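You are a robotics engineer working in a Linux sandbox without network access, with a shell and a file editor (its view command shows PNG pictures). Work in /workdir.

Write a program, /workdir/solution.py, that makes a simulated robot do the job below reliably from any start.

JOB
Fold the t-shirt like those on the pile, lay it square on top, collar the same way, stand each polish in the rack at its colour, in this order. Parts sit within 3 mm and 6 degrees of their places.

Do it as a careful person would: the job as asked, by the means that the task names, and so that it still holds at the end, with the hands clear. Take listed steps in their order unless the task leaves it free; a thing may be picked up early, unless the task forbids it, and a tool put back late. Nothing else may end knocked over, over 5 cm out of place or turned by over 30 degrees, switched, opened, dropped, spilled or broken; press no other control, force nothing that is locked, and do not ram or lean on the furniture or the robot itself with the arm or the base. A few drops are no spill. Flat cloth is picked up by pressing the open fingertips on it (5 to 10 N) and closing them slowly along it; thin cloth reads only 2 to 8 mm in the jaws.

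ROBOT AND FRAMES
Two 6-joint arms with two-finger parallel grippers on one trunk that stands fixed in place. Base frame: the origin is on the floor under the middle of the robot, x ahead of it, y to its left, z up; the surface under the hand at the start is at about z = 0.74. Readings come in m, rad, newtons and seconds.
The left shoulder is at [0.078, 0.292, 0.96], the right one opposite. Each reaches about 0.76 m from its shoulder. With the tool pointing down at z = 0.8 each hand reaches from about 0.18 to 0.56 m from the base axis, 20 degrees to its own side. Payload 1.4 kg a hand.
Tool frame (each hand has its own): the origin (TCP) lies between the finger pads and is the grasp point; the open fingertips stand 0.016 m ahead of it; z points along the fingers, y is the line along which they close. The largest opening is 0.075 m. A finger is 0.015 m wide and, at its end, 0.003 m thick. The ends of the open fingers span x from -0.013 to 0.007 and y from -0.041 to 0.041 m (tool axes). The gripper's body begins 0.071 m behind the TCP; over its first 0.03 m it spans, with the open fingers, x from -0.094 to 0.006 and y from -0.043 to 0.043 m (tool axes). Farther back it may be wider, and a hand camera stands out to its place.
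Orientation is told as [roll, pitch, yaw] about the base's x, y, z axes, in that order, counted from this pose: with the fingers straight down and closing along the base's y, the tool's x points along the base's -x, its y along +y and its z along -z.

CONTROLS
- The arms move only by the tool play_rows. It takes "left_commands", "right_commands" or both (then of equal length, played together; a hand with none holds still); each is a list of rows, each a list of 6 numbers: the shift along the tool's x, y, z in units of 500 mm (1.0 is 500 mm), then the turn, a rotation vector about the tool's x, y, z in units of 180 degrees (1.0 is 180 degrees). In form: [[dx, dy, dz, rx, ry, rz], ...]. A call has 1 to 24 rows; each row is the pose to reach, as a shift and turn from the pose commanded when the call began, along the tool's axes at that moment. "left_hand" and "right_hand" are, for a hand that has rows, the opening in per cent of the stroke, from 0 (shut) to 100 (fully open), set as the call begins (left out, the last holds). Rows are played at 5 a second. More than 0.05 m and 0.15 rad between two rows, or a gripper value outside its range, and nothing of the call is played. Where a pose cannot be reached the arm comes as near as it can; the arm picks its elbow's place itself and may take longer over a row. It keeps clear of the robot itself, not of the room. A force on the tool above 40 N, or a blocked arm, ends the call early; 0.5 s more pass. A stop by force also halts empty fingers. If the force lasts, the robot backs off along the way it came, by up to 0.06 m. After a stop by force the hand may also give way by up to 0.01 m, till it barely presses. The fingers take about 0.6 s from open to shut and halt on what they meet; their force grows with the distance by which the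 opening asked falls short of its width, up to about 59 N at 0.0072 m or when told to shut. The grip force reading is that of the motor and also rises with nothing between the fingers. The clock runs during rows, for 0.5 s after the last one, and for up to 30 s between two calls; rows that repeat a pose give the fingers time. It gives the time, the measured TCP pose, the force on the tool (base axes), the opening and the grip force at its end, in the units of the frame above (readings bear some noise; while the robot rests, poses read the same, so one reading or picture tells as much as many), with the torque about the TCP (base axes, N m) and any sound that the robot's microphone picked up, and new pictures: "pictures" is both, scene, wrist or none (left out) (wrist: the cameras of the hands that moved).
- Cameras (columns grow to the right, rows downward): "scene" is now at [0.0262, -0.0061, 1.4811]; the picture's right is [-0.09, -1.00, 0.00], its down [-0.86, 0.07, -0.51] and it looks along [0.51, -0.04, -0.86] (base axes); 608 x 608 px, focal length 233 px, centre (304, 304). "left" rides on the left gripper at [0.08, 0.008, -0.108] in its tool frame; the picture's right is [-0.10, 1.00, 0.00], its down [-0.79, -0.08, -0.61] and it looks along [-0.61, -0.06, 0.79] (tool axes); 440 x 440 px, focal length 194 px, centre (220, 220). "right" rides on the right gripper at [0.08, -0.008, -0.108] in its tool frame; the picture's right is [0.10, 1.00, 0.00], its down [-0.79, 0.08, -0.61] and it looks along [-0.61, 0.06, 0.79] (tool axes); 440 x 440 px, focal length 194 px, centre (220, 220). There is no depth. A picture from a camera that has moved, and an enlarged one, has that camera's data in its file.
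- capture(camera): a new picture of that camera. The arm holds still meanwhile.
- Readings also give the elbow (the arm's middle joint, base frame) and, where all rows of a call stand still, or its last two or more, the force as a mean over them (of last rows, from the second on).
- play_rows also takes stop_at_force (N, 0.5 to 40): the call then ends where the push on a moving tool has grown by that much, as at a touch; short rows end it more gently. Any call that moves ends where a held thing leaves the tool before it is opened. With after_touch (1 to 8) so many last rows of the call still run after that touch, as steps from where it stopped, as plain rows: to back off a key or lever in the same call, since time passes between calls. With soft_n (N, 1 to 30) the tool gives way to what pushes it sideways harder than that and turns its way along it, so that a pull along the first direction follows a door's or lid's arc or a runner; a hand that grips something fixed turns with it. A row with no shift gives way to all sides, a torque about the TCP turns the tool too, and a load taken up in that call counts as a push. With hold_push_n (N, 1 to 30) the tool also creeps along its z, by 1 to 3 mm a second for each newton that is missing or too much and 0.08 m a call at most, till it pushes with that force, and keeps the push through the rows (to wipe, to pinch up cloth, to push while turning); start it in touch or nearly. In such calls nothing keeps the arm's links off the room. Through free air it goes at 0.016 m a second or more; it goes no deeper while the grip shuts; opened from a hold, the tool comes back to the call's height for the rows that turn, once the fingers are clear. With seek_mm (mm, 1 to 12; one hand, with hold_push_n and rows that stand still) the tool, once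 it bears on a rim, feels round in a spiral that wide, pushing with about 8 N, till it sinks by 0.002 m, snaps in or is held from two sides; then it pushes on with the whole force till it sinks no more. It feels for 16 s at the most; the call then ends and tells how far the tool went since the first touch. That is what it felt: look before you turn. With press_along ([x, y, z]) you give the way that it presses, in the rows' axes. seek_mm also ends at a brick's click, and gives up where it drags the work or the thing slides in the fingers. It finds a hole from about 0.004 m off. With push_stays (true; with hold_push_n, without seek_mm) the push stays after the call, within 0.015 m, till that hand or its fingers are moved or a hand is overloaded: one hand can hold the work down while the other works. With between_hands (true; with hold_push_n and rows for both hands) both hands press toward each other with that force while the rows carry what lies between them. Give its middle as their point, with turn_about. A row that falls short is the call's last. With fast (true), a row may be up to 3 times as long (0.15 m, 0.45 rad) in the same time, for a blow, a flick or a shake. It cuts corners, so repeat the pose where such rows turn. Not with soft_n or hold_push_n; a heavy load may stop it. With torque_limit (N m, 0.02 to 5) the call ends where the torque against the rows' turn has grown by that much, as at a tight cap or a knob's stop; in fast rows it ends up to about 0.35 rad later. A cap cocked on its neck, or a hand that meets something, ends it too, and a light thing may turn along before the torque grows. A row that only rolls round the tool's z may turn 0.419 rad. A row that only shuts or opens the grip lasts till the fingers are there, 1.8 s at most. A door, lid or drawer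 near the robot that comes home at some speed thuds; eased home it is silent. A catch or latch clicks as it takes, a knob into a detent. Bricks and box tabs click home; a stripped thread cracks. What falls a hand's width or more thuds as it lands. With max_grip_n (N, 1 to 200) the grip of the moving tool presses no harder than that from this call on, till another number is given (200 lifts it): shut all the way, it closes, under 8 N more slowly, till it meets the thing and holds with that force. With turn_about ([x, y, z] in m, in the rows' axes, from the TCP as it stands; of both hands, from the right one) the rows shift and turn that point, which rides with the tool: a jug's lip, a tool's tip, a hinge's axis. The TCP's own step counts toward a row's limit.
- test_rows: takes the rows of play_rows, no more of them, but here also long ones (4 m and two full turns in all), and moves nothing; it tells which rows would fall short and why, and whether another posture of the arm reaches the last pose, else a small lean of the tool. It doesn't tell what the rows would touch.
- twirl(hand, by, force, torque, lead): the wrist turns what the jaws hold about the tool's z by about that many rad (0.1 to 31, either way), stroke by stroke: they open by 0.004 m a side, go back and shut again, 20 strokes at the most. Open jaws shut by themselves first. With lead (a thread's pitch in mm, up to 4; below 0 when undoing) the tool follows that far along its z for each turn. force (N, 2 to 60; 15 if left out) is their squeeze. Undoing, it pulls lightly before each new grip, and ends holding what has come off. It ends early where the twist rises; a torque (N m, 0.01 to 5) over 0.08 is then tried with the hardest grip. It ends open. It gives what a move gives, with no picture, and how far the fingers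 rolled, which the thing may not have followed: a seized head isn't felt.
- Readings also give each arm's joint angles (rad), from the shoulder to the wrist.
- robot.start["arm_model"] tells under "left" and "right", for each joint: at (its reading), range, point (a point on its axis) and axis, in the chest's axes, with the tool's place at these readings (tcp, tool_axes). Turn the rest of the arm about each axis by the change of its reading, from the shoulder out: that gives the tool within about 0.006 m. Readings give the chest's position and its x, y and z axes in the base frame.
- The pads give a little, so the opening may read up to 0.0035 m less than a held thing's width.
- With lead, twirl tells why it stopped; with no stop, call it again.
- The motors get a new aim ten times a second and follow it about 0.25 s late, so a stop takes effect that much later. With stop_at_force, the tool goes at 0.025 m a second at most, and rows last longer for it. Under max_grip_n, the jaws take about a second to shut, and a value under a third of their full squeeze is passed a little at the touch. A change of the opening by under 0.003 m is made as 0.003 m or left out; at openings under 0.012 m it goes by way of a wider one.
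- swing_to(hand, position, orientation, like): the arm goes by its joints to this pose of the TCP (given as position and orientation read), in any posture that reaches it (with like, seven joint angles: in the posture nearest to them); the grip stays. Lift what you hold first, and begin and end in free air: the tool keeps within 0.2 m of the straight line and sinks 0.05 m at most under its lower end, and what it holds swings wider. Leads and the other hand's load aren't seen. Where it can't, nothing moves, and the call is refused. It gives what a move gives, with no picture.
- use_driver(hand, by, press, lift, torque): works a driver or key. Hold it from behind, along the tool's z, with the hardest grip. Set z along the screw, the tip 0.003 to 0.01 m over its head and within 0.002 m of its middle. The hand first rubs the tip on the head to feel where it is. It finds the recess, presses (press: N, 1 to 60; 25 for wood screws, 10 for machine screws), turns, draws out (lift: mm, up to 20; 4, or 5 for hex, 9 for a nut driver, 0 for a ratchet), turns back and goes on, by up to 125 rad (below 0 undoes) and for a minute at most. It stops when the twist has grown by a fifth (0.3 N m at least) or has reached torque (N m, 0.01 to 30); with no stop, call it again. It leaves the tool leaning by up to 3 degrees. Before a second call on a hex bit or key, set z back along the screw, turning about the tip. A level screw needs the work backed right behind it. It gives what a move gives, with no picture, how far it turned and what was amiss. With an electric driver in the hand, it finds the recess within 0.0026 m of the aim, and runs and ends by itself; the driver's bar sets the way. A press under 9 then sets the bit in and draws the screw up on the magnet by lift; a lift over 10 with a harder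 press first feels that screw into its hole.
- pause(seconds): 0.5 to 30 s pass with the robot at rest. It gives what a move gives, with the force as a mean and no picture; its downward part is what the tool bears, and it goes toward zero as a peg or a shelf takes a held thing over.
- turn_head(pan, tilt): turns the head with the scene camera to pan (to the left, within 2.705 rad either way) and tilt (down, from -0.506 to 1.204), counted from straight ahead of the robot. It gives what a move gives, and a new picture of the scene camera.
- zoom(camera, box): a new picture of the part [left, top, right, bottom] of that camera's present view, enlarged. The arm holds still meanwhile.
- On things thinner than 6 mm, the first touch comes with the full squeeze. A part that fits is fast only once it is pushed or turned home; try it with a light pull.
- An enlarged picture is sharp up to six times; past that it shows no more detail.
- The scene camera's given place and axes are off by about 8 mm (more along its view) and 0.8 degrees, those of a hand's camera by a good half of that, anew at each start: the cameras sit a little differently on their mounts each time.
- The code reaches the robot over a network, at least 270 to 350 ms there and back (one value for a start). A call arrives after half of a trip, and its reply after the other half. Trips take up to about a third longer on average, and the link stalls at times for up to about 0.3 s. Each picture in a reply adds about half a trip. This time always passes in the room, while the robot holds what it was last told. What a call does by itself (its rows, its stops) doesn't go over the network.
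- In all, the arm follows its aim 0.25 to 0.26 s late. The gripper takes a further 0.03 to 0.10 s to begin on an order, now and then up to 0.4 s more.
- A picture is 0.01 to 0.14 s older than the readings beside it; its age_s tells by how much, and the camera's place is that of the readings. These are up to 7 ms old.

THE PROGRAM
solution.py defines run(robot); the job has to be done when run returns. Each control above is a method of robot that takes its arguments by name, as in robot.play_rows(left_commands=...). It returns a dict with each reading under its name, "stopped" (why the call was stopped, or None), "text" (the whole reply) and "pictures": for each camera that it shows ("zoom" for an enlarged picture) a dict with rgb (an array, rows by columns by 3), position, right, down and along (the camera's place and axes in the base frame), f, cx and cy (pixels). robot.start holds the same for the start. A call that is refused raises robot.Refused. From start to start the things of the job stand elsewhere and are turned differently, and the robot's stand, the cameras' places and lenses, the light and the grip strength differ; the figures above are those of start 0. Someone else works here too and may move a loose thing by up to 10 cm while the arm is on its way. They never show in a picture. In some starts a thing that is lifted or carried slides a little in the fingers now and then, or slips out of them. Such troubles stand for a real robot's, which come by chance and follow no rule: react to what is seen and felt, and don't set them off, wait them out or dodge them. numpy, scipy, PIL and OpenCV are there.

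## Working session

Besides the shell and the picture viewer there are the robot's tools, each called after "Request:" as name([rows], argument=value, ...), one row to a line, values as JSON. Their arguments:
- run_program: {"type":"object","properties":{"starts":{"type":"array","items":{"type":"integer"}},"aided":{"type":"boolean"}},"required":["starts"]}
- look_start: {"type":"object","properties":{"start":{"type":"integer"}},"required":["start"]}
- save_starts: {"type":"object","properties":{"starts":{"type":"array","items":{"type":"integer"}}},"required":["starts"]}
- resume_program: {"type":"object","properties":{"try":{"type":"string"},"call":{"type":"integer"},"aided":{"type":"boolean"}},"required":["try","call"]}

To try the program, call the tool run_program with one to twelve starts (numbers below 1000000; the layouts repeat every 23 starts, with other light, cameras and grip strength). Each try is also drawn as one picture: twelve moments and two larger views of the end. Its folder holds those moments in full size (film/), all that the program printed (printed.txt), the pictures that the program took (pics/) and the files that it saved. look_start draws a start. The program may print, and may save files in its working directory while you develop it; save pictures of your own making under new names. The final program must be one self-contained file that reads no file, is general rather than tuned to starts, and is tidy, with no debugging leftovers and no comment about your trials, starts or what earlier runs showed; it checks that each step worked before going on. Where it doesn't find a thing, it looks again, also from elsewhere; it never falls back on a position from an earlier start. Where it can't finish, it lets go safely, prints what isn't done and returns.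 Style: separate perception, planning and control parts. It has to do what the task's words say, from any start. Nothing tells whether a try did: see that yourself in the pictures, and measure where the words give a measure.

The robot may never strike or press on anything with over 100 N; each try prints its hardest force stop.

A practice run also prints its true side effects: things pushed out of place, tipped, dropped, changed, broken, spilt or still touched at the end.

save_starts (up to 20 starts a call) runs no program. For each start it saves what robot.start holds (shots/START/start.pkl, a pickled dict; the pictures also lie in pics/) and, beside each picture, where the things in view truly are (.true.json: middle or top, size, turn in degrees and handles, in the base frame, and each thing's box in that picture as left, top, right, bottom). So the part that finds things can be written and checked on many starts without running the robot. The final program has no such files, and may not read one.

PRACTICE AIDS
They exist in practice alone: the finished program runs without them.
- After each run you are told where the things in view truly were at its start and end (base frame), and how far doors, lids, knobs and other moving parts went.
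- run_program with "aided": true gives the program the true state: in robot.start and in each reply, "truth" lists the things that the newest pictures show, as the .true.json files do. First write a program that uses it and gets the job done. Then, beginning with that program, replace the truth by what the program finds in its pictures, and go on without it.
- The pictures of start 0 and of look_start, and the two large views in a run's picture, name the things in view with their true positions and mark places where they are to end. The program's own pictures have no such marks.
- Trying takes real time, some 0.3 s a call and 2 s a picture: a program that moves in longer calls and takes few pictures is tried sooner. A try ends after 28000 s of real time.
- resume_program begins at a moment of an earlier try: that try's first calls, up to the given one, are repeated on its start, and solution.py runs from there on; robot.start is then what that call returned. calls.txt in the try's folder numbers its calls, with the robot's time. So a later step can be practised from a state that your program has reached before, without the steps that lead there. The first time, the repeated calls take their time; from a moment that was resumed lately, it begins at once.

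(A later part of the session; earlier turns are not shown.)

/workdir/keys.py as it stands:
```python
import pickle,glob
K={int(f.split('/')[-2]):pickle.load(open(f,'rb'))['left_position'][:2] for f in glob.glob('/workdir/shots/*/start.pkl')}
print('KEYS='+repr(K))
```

```bash
cd /workdir; grep -v truth runs/026_start0/log.txt | grep -A9 -E "^PLAN 0.423|^PLAN 0.288" | cut -c1-150; echo; grep -v truth runs/026_start11/log.txt | grep -A8 -E "^PLAN 0.257|^PLAN 0.222" | cut -c1-150; echo; grep -v truth runs/026_start9/log.txt | grep -A8 -E "^PLAN inf 0.741|^PLAN 0.568" | cut -c1-150; for s in 1 4 5 7 21; do python3 pl.py 026 $s; done
```

```text
PLAN 0.423 0.527 0.64 9 86.0 -6 -0.052 [180.   0. -36.   0.] [ 0.4807 -0.4175 33.9009]
 129.7 push:1037 r24 p [ 0.489 -0.648  0.854] err [-2  2  2] rot [0 0 0] F [-3  5 -1] gap 0.0 41 
 131.7 push:1037 r5 p [ 0.491 -0.678  0.766] err [1 0 6] rot [0 0 0] F [ 5 -8 -2] gap 0.0 41 
 133.2 push:1039 r3 p [ 0.5   -0.648  0.744] err [-1 -3 -1] rot [0 0 0] F [ 5 -8 -4] gap 0.0 41 
 136.2 shove:908 r11 p [ 0.597 -0.496  0.76 ] err [  9 -11  16] rot [-2 -3 -1] F [-4  1  3] gap 0.0 40 
SHORT [ -9.1  10.6 -15.3] [9.4 0.  0. ]
 137.2 shove:913 r1 p [ 0.599 -0.491  0.761] err [ 10 -15  16] rot [-2 -3 -1] F [ 8 -8  1] gap 0.0 41 
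 138.5 push:1042 r6 p [ 0.616 -0.507  0.773] err [ 11   8 -92] rot [5 5 1] F [-5  4  7] gap 0.0 41 
    TEXT ['right hand out of reach, approached as far as the arm can: row 2 (row 2: the arm is stretched; short by 0.004 m and 0.0 rad)']
 143.5 find_pile:1027 r21 p [ 0.449 -0.384  0.911] err [ -2  -1 -23] rot [-1  3 -1] F [6 0 1] gap 0.0 41 
--
PLAN 0.288 0.399 0.451 9 -5.0 8 -0.032 [180.      4.      0.     -0.002] [ 0.4194 -0.3508 84.3656]
 167.0 push:1037 r24 p [ 0.355 -0.594  0.843] err [ -8  -1 -13] rot [-1  3 -1] F [-6  9 -1] gap 74.9 0 
 168.6 push:1037 r4 p [ 0.349 -0.606  0.748] err [-13  -1 -11] rot [-1  3 -1] F [-2  4  2] gap 74.9 0 
 170.0 push:1039 r3 p [ 0.361 -0.596  0.74 ] err [-17 -23  -3] rot [-4  3 -2] F [-1 -6  5] gap 74.9 0 
 171.7 shove:908 r9 p [ 0.374 -0.586  0.74 ] err [ -55 -112   -3] rot [ -6   2 -15] F [ 1  0 -1] gap 74.9 0 stopped in row 4 (right hand): the force o
    TEXT ['stopped in row 4 (right hand): the force on the tool passed its limit at 40 N (the readings are from after the stop); the commanded pose is
 173.9 push:1042 r7 p [ 0.416 -0.513  0.857] err [-5 -2 -7] rot [0 1 0] F [-1  1 -2] gap 74.9 0 
 179.7 find_pile:1027 r24 p [ 0.413 -0.348  0.929] err [-1 -1 -2] rot [1 1 0] F [-3  0 -2] gap 74.9 0 
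 180.7 find_pile:1027 r1 p [ 0.417 -0.338  0.934] err [1 1 0] rot [1 0 0] F [6 1 1] gap 74.9 0 
 181.7 find_pile:1027 r1 p [ 0.417 -0.339  0.933] err [ 0  1 -1] rot [1 0 0] F [4 0 1] gap 74.9 0 

PLAN 0.257 0.373 0.537 9 270.0 -1 0.009 [90.    30.     0.    -0.005] [ 0.4858 -0.5739 31.5241]
 242.2 push:1037 r9 p [ 0.352 -0.394  0.761] err [-7 -2  1] rot [1 2 0] F [-1  1  4] gap 0.0 41 
 243.7 push:1039 r3 p [ 0.372 -0.422  0.744] err [-8 -1 -1] rot [1 2 0] F [-4  2  0] gap 0.0 42 
 246.2 shove:908 r8 p [ 0.387 -0.443  0.74 ] err [-44  46  -9] rot [ 8 11  3] F [-9 17 20] gap 0.0 42 
SHORT [ 46.  -46.    4.7] [64.4  0.   0. ]
 247.3 shove:913 r1 p [ 0.388 -0.444  0.739] err [-55  61 -11] rot [12 14  3] F [-12  20  24] gap 0.0 42 
 249.5 push:1042 r6 p [ 0.411 -0.458  0.855] err [ -4   1 -10] rot [2 3 0] F [ 0  0 -3] gap 0.0 41 
 251.6 find_pile:1027 r6 p [ 0.46  -0.542  0.926] err [-2 -5 -8] rot [1 2 0] F [-10   4  -3] gap 0.0 42 
 252.7 find_pile:1027 r1 p [ 0.461 -0.542  0.927] err [-2 -5 -7] rot [1 2 0] F [-2  0  0] gap 0.0 42 
--
PLAN 0.222 0.333 0.502 9 270.0 -1 0.004 [90.    30.     0.    -0.005] [ 0.4862 -0.5738 31.396 ]
 256.2 push:1037 r9 p [ 0.381 -0.42   0.759] err [-5  0 -1] rot [1 2 0] F [-1  0  2] gap 0.0 42 
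 257.7 push:1039 r3 p [ 0.396 -0.447  0.744] err [-9  3 -2] rot [1 2 0] F [-6  2  3] gap 0.0 41 
 259.5 shove:908 r6 p [ 0.408 -0.463  0.746] err [-22  29   0] rot [1 2 1] F [ 3 -1  0] gap 0.0 0 stopped in row 5 (right hand): the force on the tool
    TEXT ['stopped in row 5 (right hand): the force on the tool passed its limit at 40 N (the readings are from after the stop); the commanded pose is
 261.4 push:1042 r5 p [ 0.408 -0.464  0.859] err [-3 -3 -6] rot [1 1 0] F [ 2  0 -2] gap 0.0 0 
 263.5 find_pile:1027 r6 p [ 0.464 -0.537  0.929] err [ 1 -1 -4] rot [0 0 0] F [-12   4  -3] gap 0.0 0 
 264.6 find_pile:1027 r1 p [ 0.464 -0.538  0.931] err [ 1 -1 -3] rot [0 0 0] F [-4  1 -1] gap 0.0 0 
PILE F(0.4771,-0.5547,31.8) expected F(0.4862,-0.5738,31.4) 0.9799008965492249

PLAN 0.568 0.659 0.823 9 86.0 1 -0.047 [180.     -6.    -44.      0.004] [ 0.5348 -0.4834 14.0436]
 109.1 push:1037 r24 p [ 0.526 -0.71   0.857] err [1 1 5] rot [0 0 0] F [-8 10  0] gap 0.0 38 
 111.1 push:1037 r5 p [ 0.524 -0.741  0.765] err [ 1 -2  4] rot [0 0 0] F [-5  7  3] gap 0.0 37 
 112.6 push:1039 r3 p [ 0.534 -0.714  0.748] err [-2 -7  3] rot [-1  0  0] F [ 2 -5 -1] gap 0.0 37 
 115.3 shove:908 r9 p [ 0.62  -0.597  0.766] err [  7 -13  20] rot [-2 -2 -1] F [ 0 -1  2] gap 0.0 37 
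SHORT [ -7.3  12.7 -20.1] [9.9 0.  0. ]
 116.3 shove:913 r1 p [ 0.623 -0.59   0.766] err [  8 -15  20] rot [-2 -3 -1] F [ 4 -4  0] gap 0.0 37 
 118.5 push:1042 r6 p [ 0.62  -0.62   0.866] err [ 2 -1  0] rot [0 0 0] F [ 1 -1  0] gap 0.0 37 
 124.2 find_pile:1027 r24 p [ 0.491 -0.43   0.931] err [-1  1 -3] rot [0 0 0] F [7 0 1] gap 0.0 37 
--
PLAN inf 0.741 0.763 9 -5.0 8 0.022 [180.     11.      0.     -0.005] [ 0.4548 -0.2796 48.9788]
 216.0 push:1037 r24 p [ 0.37  -0.484  0.852] err [-6  0 -5] rot [-1  1  0] F [0 0 0] gap 75.0 0 
 217.8 push:1037 r4 p [ 0.369 -0.497  0.758] err [-7 -2 -2] rot [-1  1  0] F [ 3 -3  0] gap 75.0 0 
 219.3 push:1039 r3 p [ 0.38  -0.477  0.744] err [ -3 -17  -1] rot [-3  0 -1] F [ 1 -5  3] gap 75.0 0 
 221.2 shove:908 r8 p [ 0.37  -0.441  0.747] err [ 19 -92   3] rot [-5 -1 19] F [ 3 -3  0] gap 75.0 0 stopped in row 6 (right hand): the force on the 
    TEXT ['stopped in row 6 (right hand): the force on the tool passed its limit at 40 N (the readings are from after the stop); the commanded pose is
 222.8 push:1042 r7 p [ 0.343 -0.401  0.745] err [  16  -28 -119] rot [-2  0  8] F [-1  1  0] gap 75.0 0 stopped in row 4 (right hand): the force on t
    TEXT ['stopped in row 4 (right hand): the force on the tool passed its limit at 40 N (the readings are from after the stop); the commanded pose is
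 228.6 find_pile:1027 r24 p [ 0.37  -0.304  0.884] err [ 0  2 -1] rot [0 0 0] F [-2  0 -1] gap 75.0 0 
== 1
s86  f -3 u -50 [180, 4, -28] plan    1,  90,  36 low   -8,  89,  38 t-l  -21,  25,   7 [-4 10 -7] R
s180 f -4 u -27 [180, 4, 0] plan  -48, -37,  22 low  -54, -31,  15 t-l  -26,  15,   9 [-8  0  1]
s355 f  5 u -32 [180, 4, 0] plan   68, 146,  35 low   78, 159,  39 t-l  -35,   4,   7 [-1 10  0]
s180 f 10 u  20 [180, 11, 0] plan  -23, -93, -37 low  -40,-100, -30 t-l  -20,  18,   8 [-6  0 -2]
s355 f  7 u  22 [180, 11, 0] plan   28,  32, -16 low   18,  25,  -5 t-l  -17,  22,   6  F
s180 f  2 u   8 [180, 11, 0] plan  -21, -25,  -3 low  -18, -21,   2 t-l  -20,  18,   2 [-4 -7  1]
s270 f  2 u  50 [90, 30, 0] plan   43, -64, -29 low   29, -48, -24 t-l   -9,   9,  -5 [-1 -5 -2]
s270 f  3 u  30 [180, 11, 0] plan    7, -82, -27 low   -7, -83, -32 t-l   -2,  18,  -6 [-4 -6 -2]
s355 f -5 u -46 [-90, 30, 0] plan   11,  -5,   5 low   15,  -5,   4 t-l   -3,  16,  -7 [ 3 -6  2]
== 4
s86  f -1 u -42 [180, 4, -44] plan    3, 111,  36 low    0, 108,  36 t-l    1,   1,   4 [-4 11 -6]
s86  f -1 u -41 [180, -6, -44] plan  -60,  86,  33 low  -68,  76,  38 t-l    0,   7,   4 [-7  8 -3]
s355 f -5 u -22 [180, 4, 0] plan   41,  75,  20 low   54,  85,  19 t-l  -11,   5,   4 [ 0  8 -2]
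s180 f  7 u  20 [180, 11, 0] plan  -25, -80, -30 low  -31, -81, -26 t-l   -2,   2,   3 [-7 -5 -2]
s355 f  5 u  22 [180, 11, 0] plan   28,  29, -14 low   33,  29,  -9 t-l   -4,   3,   2 [1 8 0]
s270 f-10 u  51 [90, 30, 10] plan   40,-109, -29 low   38, -96, -33 t-l   -5,  -2,   2 [-3 -6 -3]
s270 f -6 u  30 [180, 11, 0] plan  -17,-120, -24 low  -19,-129, -25 t-l    0,   7,   0 [-5 -5 -2]
== 5
s86  f -9 u -38 [180, 0, -44] plan   34, 132,  55 low   21, 105,  56 t-l    1,   3,   4 [-4  8 -6]
s86  f -1 u -48 [180, -6, -44] plan  -85,  85,  44 low  -78,  70,  47 t-l   -5,   6,   5 [-6  5 -2]
s355 f  0 u -17 [180, 4, 0] plan   11,  39,   5 low   22,  55,   6 t-l  -10,   4,   5 [2 6 1]
s355 f  8 u  22 [180, 11, 0] plan   24,  67, -30 low    8,  88, -22 t-l    1,   4,   6 [4 1 2]
s270 f  1 u  30 [180, 11, 0] plan   73,-117, -61 low   72,-113, -62 t-l   -1,   7,   5 [ 0 -6 -2]
s270 f  4 u  10 [180, 11, 0] plan  -44,-226, -27 low  -54,-206, -26 t-l    0,  -2,   3 [-4 -6 -1]
s355 f  2 u -21 [90, 30, 0] plan    9,  -6,   1 low    6,  -3,   0 t-l   -1,  -2,   3 [ 12 -11   2]
== 7
s86  f -1 u -20 [180, -13, -28] plan  -59, 110,  20 low  -64,  94,  26 t-l   -1,   9,   3 [-11  14  -6]
s355 f -5 u -25 [180, 4, 0] plan   71, 104,  32 low   85, 114,  29 t-l  -14,   4,   4 [-3  8 -2]
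s180 f 10 u  20 [180, 11, 0] plan  -45,-105, -46 low  -55,-102, -40 t-l   -5,   7,   2 [-7 -3 -3]
s270 f-11 u  36 [90, 30, -10] plan   40,-116, -14 low   40,-104, -15 t-l   -5,   3,   2 [ 1 -2 -1]
== 21
s86  f -4 u -35 [180, 0, 0] plan  -15,  86,  37 low  -18,  81,  32 t-l    3,   4,   4 [-4  8  1]
s355 f -8 u -32 [180, 4, 0] plan   69,  68,  49 low   87,  79,  45 t-l   -4,   3,   3 [1 5 2]
s180 f  6 u  20 [180, 11, 0] plan  -74,-108, -55 low  -76, -97, -44 t-l   -3,  -1,   1 [-12  -1   0]
s86  f  1 u  40 [180, 11, 0] plan   -6,  11,  -5 low   -8,  14,  -1 t-l   -3,  -1,   1 [-3  2  2] F
s270 f  1 u  30 [180, 11, 0] plan   22, -80, -30 low   17, -82, -32 t-l   -2,   3,   2 [ 0 -4  0]
```

```bash
cd /workdir && wc -l src/*.py && cat mk.sh && cat src/dbg.py && ls runs | tail -15
```

```text
  251 src/a_geometry.py
  278 src/b_perception.py
  248 src/b_polish.py
  270 src/c_planning.py
  104 src/c_polish.py
  175 src/d_control.py
   70 src/dbg.py
  144 src/e_job.py
  171 src/e_polish.py
 1711 total
#!/bin/bash
cd /workdir; (cat src/[a-e]_*.py; python3 keys.py; cat src/dbg.py "$@") > solution.py; python3 -m py_compile solution.py; date


# ---------------------------------------------------------------- debugging wrapper (never in the final file)
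import pickle, sys, traceback, time
np.set_printoptions(precision=4, suppress=True, linewidth=200)
def log(*a):
    with open('log.txt', 'a') as f: print(*a, file=f)
Frame.__repr__ = lambda s: f'F({s.origin[0]:.4f},{s.origin[1]:.4f},{s.angle:.1f})'
RECORD = []; LIMIT = [1e9]
_play = Arms.play
def play(s, poses, opening=None, **o):
    if s.reply['clock'] > LIMIT[0]: raise KeyboardInterrupt
    done = _play(s, poses, opening, **o); r = s.reply
    f = sys._getframe(1)
    while f.f_code.co_name in ('follow', 'travel', 'stay', 'press', 'park', 'look', 'settle'): f = f.f_back
    tag = f'{f.f_code.co_name}:{f.f_lineno}'
    for h in poses:
        p, R = s.reading(h); cp, cR = poses[h][-1]
        log(f"{r['clock']:6.1f} {tag} {h[0]}{len(poses[h])} p", np.round(s.pose(h)[0], 3), 'err', np.round(1000 * (p - cp)).astype(int), 'rot', np.round(np.degrees(turn_between(cR, R))).astype(int),
            'F', np.round(r[h + '_ft_force']).astype(int), 'gap', round(1000 * r[h + '_finger_gap'], 1), round(r[h + '_finger_force']), r['stopped'] or '')
    std = ('clock', 'left_', 'right_', 'chest', 'head pan', 'left joints allow', 'right joints allow', 'truth', 'pictures', 'stops so far')
    extra = [l for l in r['text'].split('\n') if not l.startswith(std)]
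    if extra: log('    TEXT', extra)
    if o.get('pictures'):
        for t in r.get('truth', []):
            if t['name'].startswith('folded') and f.f_code.co_name not in ('take', 'sight', 'stand'): log('   truth', t['centre'], t['yaw'] + 90)
    RECORD.append((tag, {h: poses[h][-1] for h in poses}, {h: s.models[h].error for h in HANDS}, {k: v for k, v in r.items() if k not in ('text',)}))
    return done
Arms.play = play
LOOKS = []
_look = Head.look
def look(s, *a):
    z = s.robot.zoom
    class R:
        def zoom(self, **k):
            r = z(**k); self.r = r; return r
    real, s.robot = s.robot, R()
    try: p = _look(s, *a)
    finally: rr, s.robot = s.robot, real
    LOOKS.append((sys._getframe(1).f_code.co_name, rr.r['pictures']['zoom'], s.colour, s.error, rr.r.get('truth', []), rr.r.get('clock')))
    for t in rr.r.get('truth', []):
        if t['name'].startswith('folded'): log('   truth', t['centre'], t['yaw'] + 90)
    return p
Head.look = look
SHOTS = []
def plain(p): return dict(rgb=np.clip(p.rgb * 150, 0, 255).round().astype(np.uint8), position=p.position, right=p.axes[0], down=p.axes[1], along=p.axes[2], f=p.focal, cx=p.centre[0] + 0.5, cy=p.centre[1] + 0.5)
def keep(tag, job, picture, **more):
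    SHOTS.append(dict(tag=tag, picture=plain(picture), hand=job.arms.pose('left'), clock=job.arms.reply['clock'], **{k: plain(v) if isinstance(v, Picture) else v for k, v in more.items()}))
def calibrate_left(arms, f):
    target = Target(f.find_shirt(), f.shirt); hand = 'left'; shots = []
    for place, heading, tilt, towards in CALIBRATION_VIEWS[hand]:
        arms.travel({hand: arms.models[hand].nearest(place, attitude(heading, tilt * unit(towards)))})
        arms.stay([hand], pictures="wrist"); shots.append((arms.reading(hand), arms.reply["pictures"][hand]))
    colour = table_colour(shots[0][1])
    arms.models[hand], agreement = calibrated(hand, [(reading, Picture(data, colour)) for reading, data in shots], target); arms.colours[hand] = colour
def dump(**more):
    pickle.dump(dict(shots=SHOTS, record=RECORD, looks=LOOKS, **more), open('record.pkl', 'wb'))
def snap(picture, name, frame, z, reach):
    g = frame.to_base(np.stack(np.mgrid[reach:-reach:400j, reach:-reach:400j], -1))
    im = np.clip(np.nan_to_num(picture.colours(at_height(g, z))) * [230, 200, 160], 0, 255).astype(np.uint8).copy()
    for a in (-1, 1):
        for b in (-1, 1): cv2.circle(im, (int(200 - b * 0.1075 / reach * 200), int(200 - a * 0.122 / reach * 200)), 2, (255, 0, 0), -1)
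    cv2.imwrite(name + '.png', im[..., ::-1])
def variant(robot, starts):
    for i, s in enumerate(starts):
        if abs(robot.start['left_position'][0] - KEYS[s][0]) + abs(robot.start['left_position'][1] - KEYS[s][1]) < 0.002: return i
    return 0
def test(arms, way):
    r = arms.robot.test_rows(**{h + '_commands': arms.rows(h, way[h]) for h in way})
    return [l for l in r['text'].split('\n') if not l.startswith(('clock', 'left_', 'right_', 'chest', 'head pan', 'truth', 'pictures'))]
029_start22
029_start3
029_start5
029_start6
029_start9
030_start1012
030_start1017
030_start1018
030_start1019
030_start1020
030_start1023
030_start1026
030_start1028
030_start1029
030_start1032
```

```bash
cd /workdir && cat src/a_geometry.py src/c_planning.py
```

```text
"""Folds a t-shirt onto a pile of folded ones and stands nail polishes in their rack.

The left hand cannot reach the pile, and a neat fold takes two hands. So the pile is slid to
where both hands reach, the shirt is folded onto it, and the pile is slid back to its place.

Lengths are in metres and angles in degrees unless a name says otherwise. A pose is a pair of the
fingertips' place and the tool's axes, both in the base frame.
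"""
import collections
import copy

import cv2
import numpy as np
from scipy import ndimage, optimize, stats
from scipy.spatial.transform import Rotation

# ======================================================================================
# Geometry
# ======================================================================================
HANDS = ("left", "right")
UP = np.array([0.0, 0.0, 1.0])
TABLE = 0.74
TOOL_DOWN = np.diag([-1.0, 1.0, -1.0])
FULL_OPENING = 0.075
TIP = 0.016                                   # fingertips ahead of the TCP
LENS = np.array([0.08, 0.0, -0.108 - TIP])    # hand camera, from the fingertips in tool axes
WAIST = {"left": np.array([0.06, 0.3, 0.96]),  # on each arm's upright axis, level with its shoulder
         "right": np.array([0.06, -0.3, 0.96])}
SHOULDER_OUT, UPPER_ARM, FOREARM, WRIST_LINK, WRIST_ZERO = 0.02, 0.264, 0.2523, 0.074, 1.331
HAND = np.array([0.044, 0.0, 0.166 + TIP])    # from the last two axes to the fingertips
STIFFNESS = np.array([80.0, 80.0, 80.0, 10.0, 10.0, 10.0])  # of the joints, N m / rad


class Trouble(Exception):
    """A step could not be done."""


def unit(angle):
    angle = np.radians(angle)
    return np.stack([np.cos(angle), np.sin(angle)], -1)


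def bearing(vector):
    vector = np.asarray(vector)
    return np.degrees(np.arctan2(vector[..., 1], vector[..., 0]))


def wrap(angle):
    return (angle + 180) % 360 - 180


def length(vector):
    return np.linalg.norm(vector, axis=-1)


def normalised(vector):
    return vector / length(vector)[..., None]


def at_height(xy, z):
    xy = np.asarray(xy, float)
    return np.concatenate([xy, np.broadcast_to(z, xy.shape[:-1])[..., None]], -1)


def turn_between(first, second):
    """The rotation vector (rad, base axes) that takes one set of axes to another."""
    return Rotation.from_matrix(second @ first.T).as_rotvec()


def turned(axes, rotation_vector):
    rotations = Rotation.from_rotvec(np.reshape(rotation_vector, (-1, 3))).as_matrix()
    return rotations.reshape(np.shape(rotation_vector) + (3,)) @ axes


class Frame:
    """A place on the table with a direction; its coordinates run ahead and to the left."""

    def __init__(self, origin, angle):
        self.origin, self.angle = np.array(origin[:2], float), float(angle)
        self.ahead, self.left, self.row = unit(angle), unit(angle + 90), np.r_[self.origin, angle]

    def point(self, ahead, left=0.0):
        return self.origin + np.multiply.outer(ahead, self.ahead) + np.multiply.outer(left, self.left)

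    def to_base(self, local):
        local = np.asarray(local, float)
        return self.point(local[..., 0], local[..., 1])

    def to_local(self, xy):
        offset = np.asarray(xy)[..., :2] - self.origin
        return np.stack([offset @ self.ahead, offset @ self.left], -1)

    def moved(self, ahead=0.0, left=0.0, turn=0.0):
        return Frame(self.point(ahead, left), self.angle + turn)

    def towards(self, other, share):
        return Frame(self.origin + share * (other.origin - self.origin),
                     self.angle + share * wrap(other.angle - self.angle))

    def near(self, other, distance, angle):
        return length(self.origin - other.origin) <= distance and abs(wrap(self.angle - other.angle)) <= angle


def tilted(axes, tilt):
    """Axes after the fingers have swung along the level vector tilt, by as many degrees as that is long."""
    tilt = np.radians(tilt)
    return turned(axes, np.stack([tilt[..., 1], -tilt[..., 0], 0 * tilt[..., 0]], -1))


def attitude(heading, tilt=(0.0, 0.0)):
    """Tool axes: fingers down with the camera behind as seen along heading, then tilted."""
    return tilted(turned(TOOL_DOWN, np.multiply.outer(np.radians(heading), UP)), tilt)


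def raised(pose, height):
    return pose[0] + height * UP, pose[1]


def backed(pose, distance):
    return pose[0] - distance * pose[1][:, 2], pose[1]


def at_plate(x, y, z):
    """Whether a hand camera would meet the plate that the robot's arms stand on."""
    return (x < 0.21) & (abs(y) < 0.49) & (z < 0.92)


def posture(waist, place, axes):
    """Swing, reach and height of the wrist, and lean, side tilt and roll of the tool (rad)."""
    x, z = axes[..., 0], axes[..., 2]
    wrist = place - axes @ HAND - waist
    out = wrist[..., :2]
    radial = at_height(out / length(out)[..., None], 0.0)
    lean = np.arctan2((z * radial).sum(-1), -z[..., 2])
    side = np.arcsin(np.clip((z * np.cross(UP, radial)).sum(-1), -1, 1))
    unrolled = -(np.cos(lean)[..., None] * radial + np.sin(lean)[..., None] * UP)
    roll = np.arctan2(-(np.cross(unrolled, x) * z).sum(-1), (unrolled * x).sum(-1))
    return np.array([np.arctan2(out[..., 1], out[..., 0]), length(out), wrist[..., 2], lean, side, roll])


def pose_of(waist, stance):
    """The inverse of posture."""
    swing, reach, height, lean, side, roll = stance
    radial = np.array([np.cos(swing), np.sin(swing), 0.0])
    unrolled = -(np.cos(lean) * radial + np.sin(lean) * UP)
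    z = np.cos(side) * (np.sin(lean) * radial - np.cos(lean) * UP) + np.sin(side) * np.cross(UP, radial)
    x = np.cos(roll) * unrolled - np.sin(roll) * np.cross(z, unrolled)
    axes = np.stack([x, np.cross(z, x), z], 1)
    return waist + height * UP + reach * radial + axes @ HAND, axes


def arm_bend(stance):
    """Span from shoulder to forearm's end, the upper arm's slant and the wrist's pitch (rad)."""
    _, reach, height, lean, _, _ = stance
    out = reach - WRIST_LINK * np.sin(lean) - SHOULDER_OUT
    up = height + WRIST_LINK * np.cos(lean)
    span = np.hypot(out, up)
    cosine = (UPPER_ARM ** 2 + span ** 2 - FOREARM ** 2) / (2 * UPPER_ARM * span)
    slant = np.arctan2(out, up) - np.arccos(np.clip(cosine, -1, 1))
    rise = np.arctan2(up - UPPER_ARM * np.cos(slant), out - UPPER_ARM * np.sin(slant))
    return span, slant, WRIST_ZERO - lean + rise


def joint_axes(waist, pose):
    """A point and a direction for each joint's axis, from the shoulder out."""
    stance = posture(waist, *pose)
    swing, reach, height, lean, _, _ = stance
    slant = arm_bend(stance)[1]
    radial = np.array([np.cos(swing), np.sin(swing), 0.0])
    across = np.array([-radial[1], radial[0], 0.0])
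    shoulder = waist + SHOULDER_OUT * radial
    elbow = shoulder + UPPER_ARM * (np.sin(slant) * radial + np.cos(slant) * UP)
    wrist = waist + height * UP + reach * radial
    link = np.sin(lean) * radial - np.cos(lean) * UP
    return (np.array([waist, shoulder, elbow, wrist - WRIST_LINK * link, wrist, wrist]),
            np.array([UP, across, across, across, np.cross(link, across), pose[1][:, 2]]))


def bent(pose, joints, turns):
    """The pose after each of the joints has turned by so much (rad)."""
    place, axes = pose
    rotations = Rotation.from_rotvec(joints[1] * turns[:, None]).as_matrix()
    for point, rotation in zip(joints[0][::-1], rotations[::-1]):
        place, axes = point + rotation @ (place - point), rotation @ axes
    return place, axes


class Arm:
    """What an arm can reach, and how its true poses differ from those that it reads.

    error holds the six joints' offsets, a shift of the whole arm, its droop with reach, and the
    shift and turn of the camera on its mount.
    """
    ERROR_SPREAD = np.array([0.012] * 3 + [0.05] * 3 + [0.015, 0.015, 0.008, 0.012] + [0.003] * 3 + [0.005] * 3)
    USUAL_DROOP = 0.02

    def __init__(self, hand, error=np.zeros(16)):
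        self.hand, self.error = hand, error
        self.waist = WAIST[hand] + error[6:9]

    def offsets(self, joints):
        reach = length((joints[0][3] - joints[0][0])[:2])
        return self.error[:6] + self.error[9] * (reach - 0.35) * np.eye(6)[1]

    def true(self, reading):
        pose = reading[0] + self.error[6:9], reading[1]
        joints = joint_axes(self.waist, pose)
        return bent(pose, joints, self.offsets(joints))

    def reading(self, pose):
        joints = joint_axes(self.waist, pose)
        place, axes = bent(pose, joints, -self.offsets(joints))
        return place - self.error[6:9], axes

    def camera_error(self, reading, lens):
        """Shift and turn from where the hand camera is said to be to where it is."""
        place, axes = self.true(reading)
        true_lens = place + axes @ (reading[1].T @ (lens - reading[0]) + self.error[10:13])
        return np.r_[true_lens - lens, turn_between(reading[1], turned(axes, axes @ self.error[13:]))]

    def bearing(self, place):
        return bearing(np.asarray(place)[..., :2] - self.waist[:2])

    def reaches(self, place, axes, span_limit=0.5):
        stance = posture(self.waist, place, axes)
        span, _, pitch = arm_bend(stance)
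        lens = place + axes @ LENS
        return ((span < span_limit) & (span > 0.17) & (abs(pitch) < 1.42) & (abs(stance[4]) < 1.4)
                & (abs(stance[5]) < 2.02 - abs(self.error[5])) & (lens[..., 2] > TABLE + 0.032)
                & ~at_plate(*np.moveaxis(lens, -1, 0)))

    def nearest(self, place, axes, span_limit=0.5, level=False):
        """The reachable pose at a place that is tilted least from the axes wanted; if asked, with level jaws."""
        place, best = np.asarray(place, float), np.zeros(2)
        if not self.reaches(place, axes, span_limit):
            for step, count in ((6.0, 20), (1.0, 12)):
                steps = step * np.arange(-count, count + 1)
                tilts = best + (np.outer(steps, unit(bearing(axes[:, 1]) + 90)) if level
                                else np.stack(np.meshgrid(steps, steps), -1).reshape(-1, 2))
                tilts = tilts[self.reaches(place, tilted(axes, tilts), span_limit)]
                if not len(tilts):
                    raise Trouble(f"the {self.hand} hand cannot reach {np.round(place, 2)}")
                best = tilts[length(tilts).argmin()]
        return place, tilted(axes, best)

    def pressing(self, pose, force, contact=None):
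        """The pose to aim at so that the soft arm, held up at pose, bears with force (N) on a contact or its tips."""
        points, axes = joints = joint_axes(self.waist, pose)
        levers = (pose[0] if contact is None else contact) - points
        return bent(pose, joints, (np.cross(levers, force) * axes).sum(1) / STIFFNESS)



# ======================================================================================
# Planning
# ======================================================================================
PARKED = {"left": ((0.25, 0.58, 0.93), attitude(56, 5 * unit(56))),
          "right": ((0.16, -0.64, 0.93), attitude(-74, 5 * unit(-74)))}
CALIBRATION_VIEWS = {  # place, heading, tilt and its direction: the shirt is seen from all of them
    "left": [((0.36, 0.05, 0.90), -45, 0, 0), ((0.30, 0.12, 1.05), -40, 12, -40), ((0.33, -0.1, 0.84), 0, 15, -55),
             ((0.5, -0.12, 0.84), -45, 42, -45), ((0.58, 0.05, 0.86), -100, 22, -30)],
    "right": [((0.36, -0.2, 0.90), 20, 0, 0), ((0.45, 0.0, 0.86), -50, 5, 35), ((0.55, -0.1, 0.84), 22, 30, 22),
              ((0.6, -0.28, 0.86), 90, 15, 0), ((0.30, -0.25, 1.05), 20, 12, 20)]}
HALF_FOLD_PLACE = Frame((0.50, -0.065), 72)   # within both hands' reach, as is the pile's place beside it
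PILE_STAGE, STAGE_LEEWAY, HOME_LEEWAY = Frame((0.405, -0.348), 82), (0.027, 0.018, 11), (0.01, 0.01, 4)


def by_hand(steps):
    return {hand: [step[hand] for step in steps] for hand in steps[0]}


class HalfFold:
    """Both hands pinch the shirt's waist, lift it so that its halves hang back to back, and lay it down."""
    OPENING, INSET, WAIST_LINE, HANG, TAUT = 0.05, 0.035, 0.245, 0.265, 0.002

    def __init__(self, models, shirt, goal):
        self.models, self.goal = models, goal
        self.line, self.spread = shirt.frame.moved(self.WAIST_LINE), shirt.width / 2 - self.INSET

    def hands(self, line, height, taut=TAUT, lean=0.0, level=False):
        poses = {}
        for hand, side in zip(HANDS, (1, -1)):
            place = at_height(line.point(0, side * (self.spread + taut)), TABLE + height)
            axes = attitude(line.angle - 90, lean * line.ahead * (hand == "right"))
            poses[hand] = self.models[hand].nearest(place, axes, 0.495, level)
        return poses

    def pinch(self):
        return self.hands(self.line, 0.002, taut=0.0, level=True)

    def lift(self):
        top, start = self.line.moved(0.06), self.goal.moved(PILE_LENGTH / 2 + self.OPENING / 2)
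        return by_hand([self.hands(self.line.towards(top, t), 0.03 + 0.27 * t) for t in (0.1, 0.4, 0.7, 1)]
                       + [self.hands(Frame(top.towards(start, t * t).origin, top.towards(start, t).angle), 0.3)
                          for t in np.linspace(0.125, 1, 8)])

    def lay(self):
        return by_hand([self.hands(self.goal.moved(PILE_LENGTH * (0.5 - t) + self.OPENING / 2),
                                   self.HANG + (0.012 - self.HANG) * t, lean=28 * t) for t in np.linspace(0, 1, 9)])

    def leave(self):
        fold = self.goal.moved(self.OPENING / 2 - PILE_LENGTH / 2)
        return by_hand([self.hands(fold.moved(-back), height, lean=28) for back, height in ((0.025, 0.045), (0.04, 0.12))])


class SideFold:
    """Both hands pinch the half-folded shirt along its left fold line and lift it, so that the left
    side hangs behind the rest. Lowered onto the pile in a zigzag, the right side goes under first."""
    OPENING, LINE, GRIPS, TAUT = 0.072, 0.11, {"left": 0.08, "right": -0.10}, 0.003
    HANG, RAMP, OVERSHOOT, BULGE, END, LEAN, TOE_IN = 0.38, 0.206, 0.0, 0.0, (0.092, 0.015), 20, 20

    def __init__(self, models, half, pile):
        self.models, self.line, self.pile = models, half.moved(0, self.LINE), pile

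    def hands(self, line, z, carried=1.0, lean=0.0):
        poses = {}
        for hand, side in zip(HANDS, (1, -1)):
            place = at_height(line.point(self.GRIPS[hand] + side * self.TAUT * (carried > 0)), z)
            heading = line.angle + (180 if hand == "left" else -10 * carried)
            axes = attitude(heading, -side * self.TOE_IN * line.ahead - lean * line.left)
            poses[hand] = self.models[hand].nearest(place, axes, 0.503 if hand == "left" else 0.495, not carried)
        return poses

    def over_pile(self, left, height, lean=0.0):
        return self.hands(self.pile.moved(0, left), PILE_TOP + height, lean=lean)

    def pinch(self):
        return self.hands(self.line, TABLE + 0.004, carried=0.0)

    def lift(self):
        top, start = self.line.moved(0, -0.08), self.pile.moved(0, self.HANG - self.RAMP - PILE_WIDTH / 2)
        rise = PILE_TOP + self.HANG - TABLE
        return by_hand([self.hands(self.line.towards(top, t), TABLE + rise * t, 0.01) for t in (0.1, 0.3, 0.5, 0.7, 0.9)]
                       + [self.hands(top.towards(start, t), TABLE + rise, t) for t in (0.25, 0.5, 0.75, 1)])

    def lay(self):
        bend = np.array([-PILE_WIDTH / 2 - self.OVERSHOOT, self.RAMP - self.OVERSHOOT])
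        there = [bend + t * (self.HANG - bend[1]) for t in (0.75, 0.5, 0.25, 0)]
        back = [(*(bend + t * (self.END - bend) + self.BULGE * np.sin(np.pi * t)), self.LEAN * t)
                for t in np.linspace(0.1, 1, 10)]
        return by_hand([self.over_pile(*step) for step in there + back])

    def leave(self):
        return by_hand([self.over_pile(self.END[0] + out, self.END[1] + up, lean)
                        for out, up, lean in ((0.022, 0.035, self.LEAN), (0.025, 0.1, 0))])


class Pusher:
    """Plans how the fingertips push the pile by its lower shirt.

    A steady push moves the pile along an arc, and each arc needs one line of force. Places of the
    pile are rows of x, y and angle here.
    """
    # The straight part of each side: its inward normal, its distance from the middle, and its two ends.
    SIDES = np.array([(-5, 0.115, -0.062, 0.052), (86, 0.105, -0.065, 0.07),
                      (180, 0.113, -0.057, 0.05), (270, 0.097, -0.07, 0.06)])
    LEVER_SQUARED, SLANT, STANDOFF, CLEARANCE, LONGEST = 0.008, 13, 0.035, 0.003, 0.15
    GRIPPER = np.array([(x, side * (0.003 + 0.34 * back), -back) for back in np.arange(0, 0.071, 0.005)
                        for x in (0.007, -0.009 - 0.65 * back) for side in (-1, 1)]
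                       + [(x, y, -0.087) for x in (0.006, -0.094) for y in (-0.043, 0.043)]
                       + [(x, y, -0.115) for x in (0.06, 0.1) for y in (-0.025, 0.025)])

    def __init__(self, arm, loaded, table_edge, keep_out=None):
        self.arm, self.table_edge, self.keep_out = arm, table_edge, keep_out
        self.random = np.random.default_rng(0)
        stances = [self.stance(turn, upright + tilt, side_tilt, loaded)
                   for turn, upright in ((180, 0), (90, 19), (-90, 19), (0, 33)) for tilt in (11, 4, 0, -6, -13, -20)
                   for side_tilt in (0, -10, 10, -20, 20, -28, 28, -36, 36, -44, 44)]
        self.stances = sorted((stance for stance in stances if stance.cost < 0.3), key=lambda stance: stance.cost)
        self.costs = np.array([stance.cost for stance in self.stances] + [np.inf])
        self.lenses = np.array([(stance.offset + stance.axes @ LENS)[:2] for stance in self.stances]).T
        contacts = arm.waist[:2] + np.arange(0.15, 0.75, 0.01)[:, None, None] * unit(0)
        self.reachable = np.stack([arm.reaches(*self.pose(contacts, np.arange(0, 360, 5), stance), 0.492)
                                   for stance in self.stances], -1)

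    def stance(self, turn, tilt, side_tilt, loaded):
        """How the hand stands for a push along x: turned, tilted away from the pile and tilted along its side."""
        slope = np.tan(np.radians([tilt, side_tilt]))
        axes = attitude(turn, np.degrees(np.arctan(length(slope))) * slope / (length(slope) + 1e-9))
        points = self.GRIPPER @ axes.T
        height = points[:, 2] - points[:, 2].min() + self.CLEARANCE
        touching = np.where(height < 0.01, points[:, 0], -1).argmax()
        overhang = points[(height > 0.028) & (height < (0.09 if loaded else 0.045)), 0].max() - points[touching, 0]
        jaws_level = turn % 180 == 0 and side_tilt == 0
        cost = ((30 * max(0, overhang + 0.004) if loaded else 12 * max(0, overhang + 0.001)) + 0.001 * abs(side_tilt)
                + 0.0003 * abs(tilt) + 0.06 * (not jaws_level) + 10 * max(0, height[touching] - 0.006) + (height[-8:].min() < 0.02))
        offset = np.r_[-points[touching, 0], 0 if jaws_level else -points[touching, 1], self.CLEARANCE - points[:, 2].min()]
        return Stance(cost, axes, offset, FULL_OPENING * jaws_level, (turn, tilt, side_tilt, overhang))

    @staticmethod
    def pose(contact, normal, stance):
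        turn = turned(np.eye(3), np.multiply.outer(np.radians(normal), UP))
        return at_height(contact, TABLE) + turn @ stance.offset, turn @ stance.axes

    @staticmethod
    def along(starts, ends, share):
        """Where the pile is after a share of the arcs from starts to ends."""
        shift, turn = ends[..., :2] - starts[..., :2], wrap(ends[..., 2] - starts[..., 2])
        chord = length(shift) * share * np.sinc(turn * share / 360) / np.sinc(turn / 360)
        return at_height(starts[..., :2] + chord[..., None] * unit(bearing(shift) + turn * (share - 1) / 2),
                         starts[..., 2] + turn * share)

    def lines(self, starts, ends):
        """For each arc: the side that is pushed, the slant of the force, and where along the side it bears."""
        shift, turn = ends[..., :2] - starts[..., :2], wrap(ends[..., 2] - starts[..., 2])
        direction = bearing(shift) - turn / 2 - starts[..., 2]
        side = self.SIDES[np.rint(direction / 90).astype(int) % 4]
        slant = wrap(direction - side[..., 0])
        lever = self.LEVER_SQUARED * 2 * np.sin(np.radians(turn / 2)) / (length(shift) + 1e-6)
        return side, slant, -(lever + side[..., 1] * np.sin(np.radians(slant))) / np.cos(np.radians(slant))

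    @staticmethod
    def contact(places, side, offset, standoff=0.0):
        normal = places[..., 2] + side[..., 0]
        back = (side[..., 1] + standoff)[..., None] * unit(normal)
        return places[..., :2] - back + offset[..., None] * unit(normal + 90), normal

    def rated(self, starts, ends):
        """The cost of each arc, and the best stance for it."""
        starts, ends = np.broadcast_arrays(starts, ends)
        costs, choices = np.full(starts.shape[:-1], np.inf), np.zeros(starts.shape[:-1], int)
        side, slant, offset = self.lines(starts, ends)
        room = np.minimum(offset - side[..., 2], side[..., 3] - offset)
        possible = (abs(slant) < self.SLANT) & (room > 0)
        starts, ends, side, slant, offset, room = (values[possible] for values in (starts, ends, side, slant, offset, room))
        usable, off_limits = True, 0.0
        for share, standoff in ((0, self.STANDOFF), (0, 0), (0.33, 0), (0.67, 0), (1, 0)):
            places = self.along(starts, ends, share)
            contact, normal = self.contact(places, side, offset, standoff)
            out = contact - self.arm.waist[:2]
            usable = usable & self.reachable[np.clip(np.rint(100 * length(out) - 15), 0, 59).astype(int),
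                                             np.rint((normal - bearing(out)) / 5).astype(int) % 72]
            usable &= ~at_plate(contact[:, :1] + unit(-normal) @ self.lenses,
                                contact[:, 1:] + unit(90 - normal) @ self.lenses, TABLE)
            off_limits = np.maximum(off_limits, self.trespass(places, contact) if share else 0)
        choices[possible] = np.where(usable.any(1), usable.argmax(1), -1)
        costs[possible] = (0.1 + length(ends[:, :2] - starts[:, :2]) + self.costs[choices[possible]] + 10 * off_limits
                           + 0.08 * (slant / self.SLANT) ** 2 + 3 * np.maximum(0, 0.015 - room))
        return costs, choices

    def trespass(self, places, contact):
        """How far the pile comes too near the table's edges, or it or the fingers the shirt."""
        worst = np.maximum(0, np.maximum(self.table_edge + 0.13 - places[:, 0], -0.625 - places[:, 1]))
        if self.keep_out:
            extent = abs(unit(places[:, 2] - self.keep_out.angle)) @ [PILE_LENGTH / 2, PILE_WIDTH / 2]
            worst = np.maximum(worst, self.keep_out.to_local(places)[:, 0] + extent)
            worst = np.maximum(worst, self.keep_out.to_local(contact)[:, 0] + 0.04)
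        return worst

    def neighbours(self, place, backwards):
        """Places that one push leads to from a place, or from which one leads there."""
        chord = 0.012 * 25 ** self.random.random(24000)
        others = place + np.c_[chord[:, None] * unit(360 * self.random.random(24000)),
                               600 * chord * self.random.uniform(-1, 1, 24000)]
        return others[(self.rated(others, place) if backwards else self.rated(place, others))[0] < 1]

    def improved(self, here, plans, berth):
        """The cost and the first place of the best plan that is found round some with equally many pushes."""
        for spread in (0.02, 0.012, 0.007, 0.004, 0.002, 0.0):
            miss = berth.miss(plans[:, -1])
            costs = self.rated(np.insert(plans[:, :-1], 0, here, 1), plans)[0].sum(1) + np.where(miss < 0.6, 0.1 * miss, np.inf)
            best = plans[costs.argsort()[:30]]
            steps = self.random.normal(size=(60,) + best.shape) * (spread, spread, 400 * spread)
            plans = np.concatenate([best, *(best + steps * (self.random.random(steps.shape[:-1] + (1,)) < 0.7))])
        return costs.min(), best[0, 0]

    def next_place(self, here, berth):
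        """Where the first push of the cheapest plan of up to three leads."""
        firsts, lasts = self.neighbours(here, False), self.neighbours(berth.middle, True)
        ends = berth.middle + self.random.uniform(-0.6, 0.6, (1000, 1, 3)) * berth.leeway
        halfway = np.concatenate([firsts, lasts, [here]])[:, None]
        detours = np.stack(np.broadcast_arrays(np.r_[firsts[:200], [here]][:, None], np.r_[lasts[:150], [here]]), 2)
        options = [self.improved(here, plans, berth) for plans in (
            ends, np.insert(halfway, 1, berth.middle, 1), np.insert(detours.reshape(-1, 2, 3), 2, berth.middle, 1))]
        cost, place = min(options, key=lambda option: option[0])
        self.last_plan = [round(o[0], 3) for o in options] + [9]
        if cost == np.inf:
            raise Trouble("the pile cannot be pushed to where it is needed")
        return place

    def next_push(self, pile, berth):
        """The next push, cut short if it is too long to be foreseen well."""
        there = self.next_place(pile.row, berth)
        side, slant, offset = self.lines(pile.row, there)
        stance = self.stances[self.rated(pile.row[None], there)[1][0]]
        sweep = np.hypot(length(there[:2] - pile.origin), np.sqrt(self.LEVER_SQUARED) * np.radians(wrap(there[2] - pile.angle)))
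        share = 1 / np.ceil(sweep / (self.LONGEST + stance.opening * 2))
        places = self.along(pile.row, there, np.linspace(0, share, 2 + int(share * sweep / 0.015)))
        if stance.opening:
            offset = np.clip(offset, side[2] + 0.03, side[3] - 0.03)
        self.last_plan += [side[0], round(float(slant)), round(float(offset), 3), np.round(stance.name, 3), places[-1]]
        return Push(*zip(*self.pose(*self.contact(places[[0, -1]], side, offset, self.STANDOFF), stance)),
                    list(zip(*self.pose(*self.contact(places, side, offset), stance))), stance.opening,
                    Frame(places[-1], places[-1, 2]))


Stance = collections.namedtuple("Stance", "cost axes offset opening name")
Push = collections.namedtuple("Push", "before after poses opening outcome")


class Berth:
    """Where the pile is wanted, with the leeway in x, y and angle."""

    def __init__(self, frame, leeway):
        self.middle, self.leeway = frame.row, np.array(leeway)

    def miss(self, places):
        """How far off places are, as a share of the leeway."""
        return length(wrap(places - self.middle) / self.leeway)


def view_of(arm, place, height, turn):
    """A pose in which the hand's camera looks down on a place from a height above the table, past the fingers."""
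    heading = arm.bearing(place) + turn
    for inward in np.arange(0.0, 0.4, 0.02):
        lens = at_height(place - inward * unit(arm.bearing(place)), TABLE + height)
        lean = np.degrees(np.arctan2(inward, height))
        axes = tilted(attitude(heading, -10 * unit(heading)), lean * unit(arm.bearing(place)))
        if arm.reaches(lens - axes @ LENS, axes, 0.49):
            return lens - axes @ LENS, axes
    raise Trouble(f"the {arm.hand} hand cannot get a view of {np.round(place, 2)}")
```

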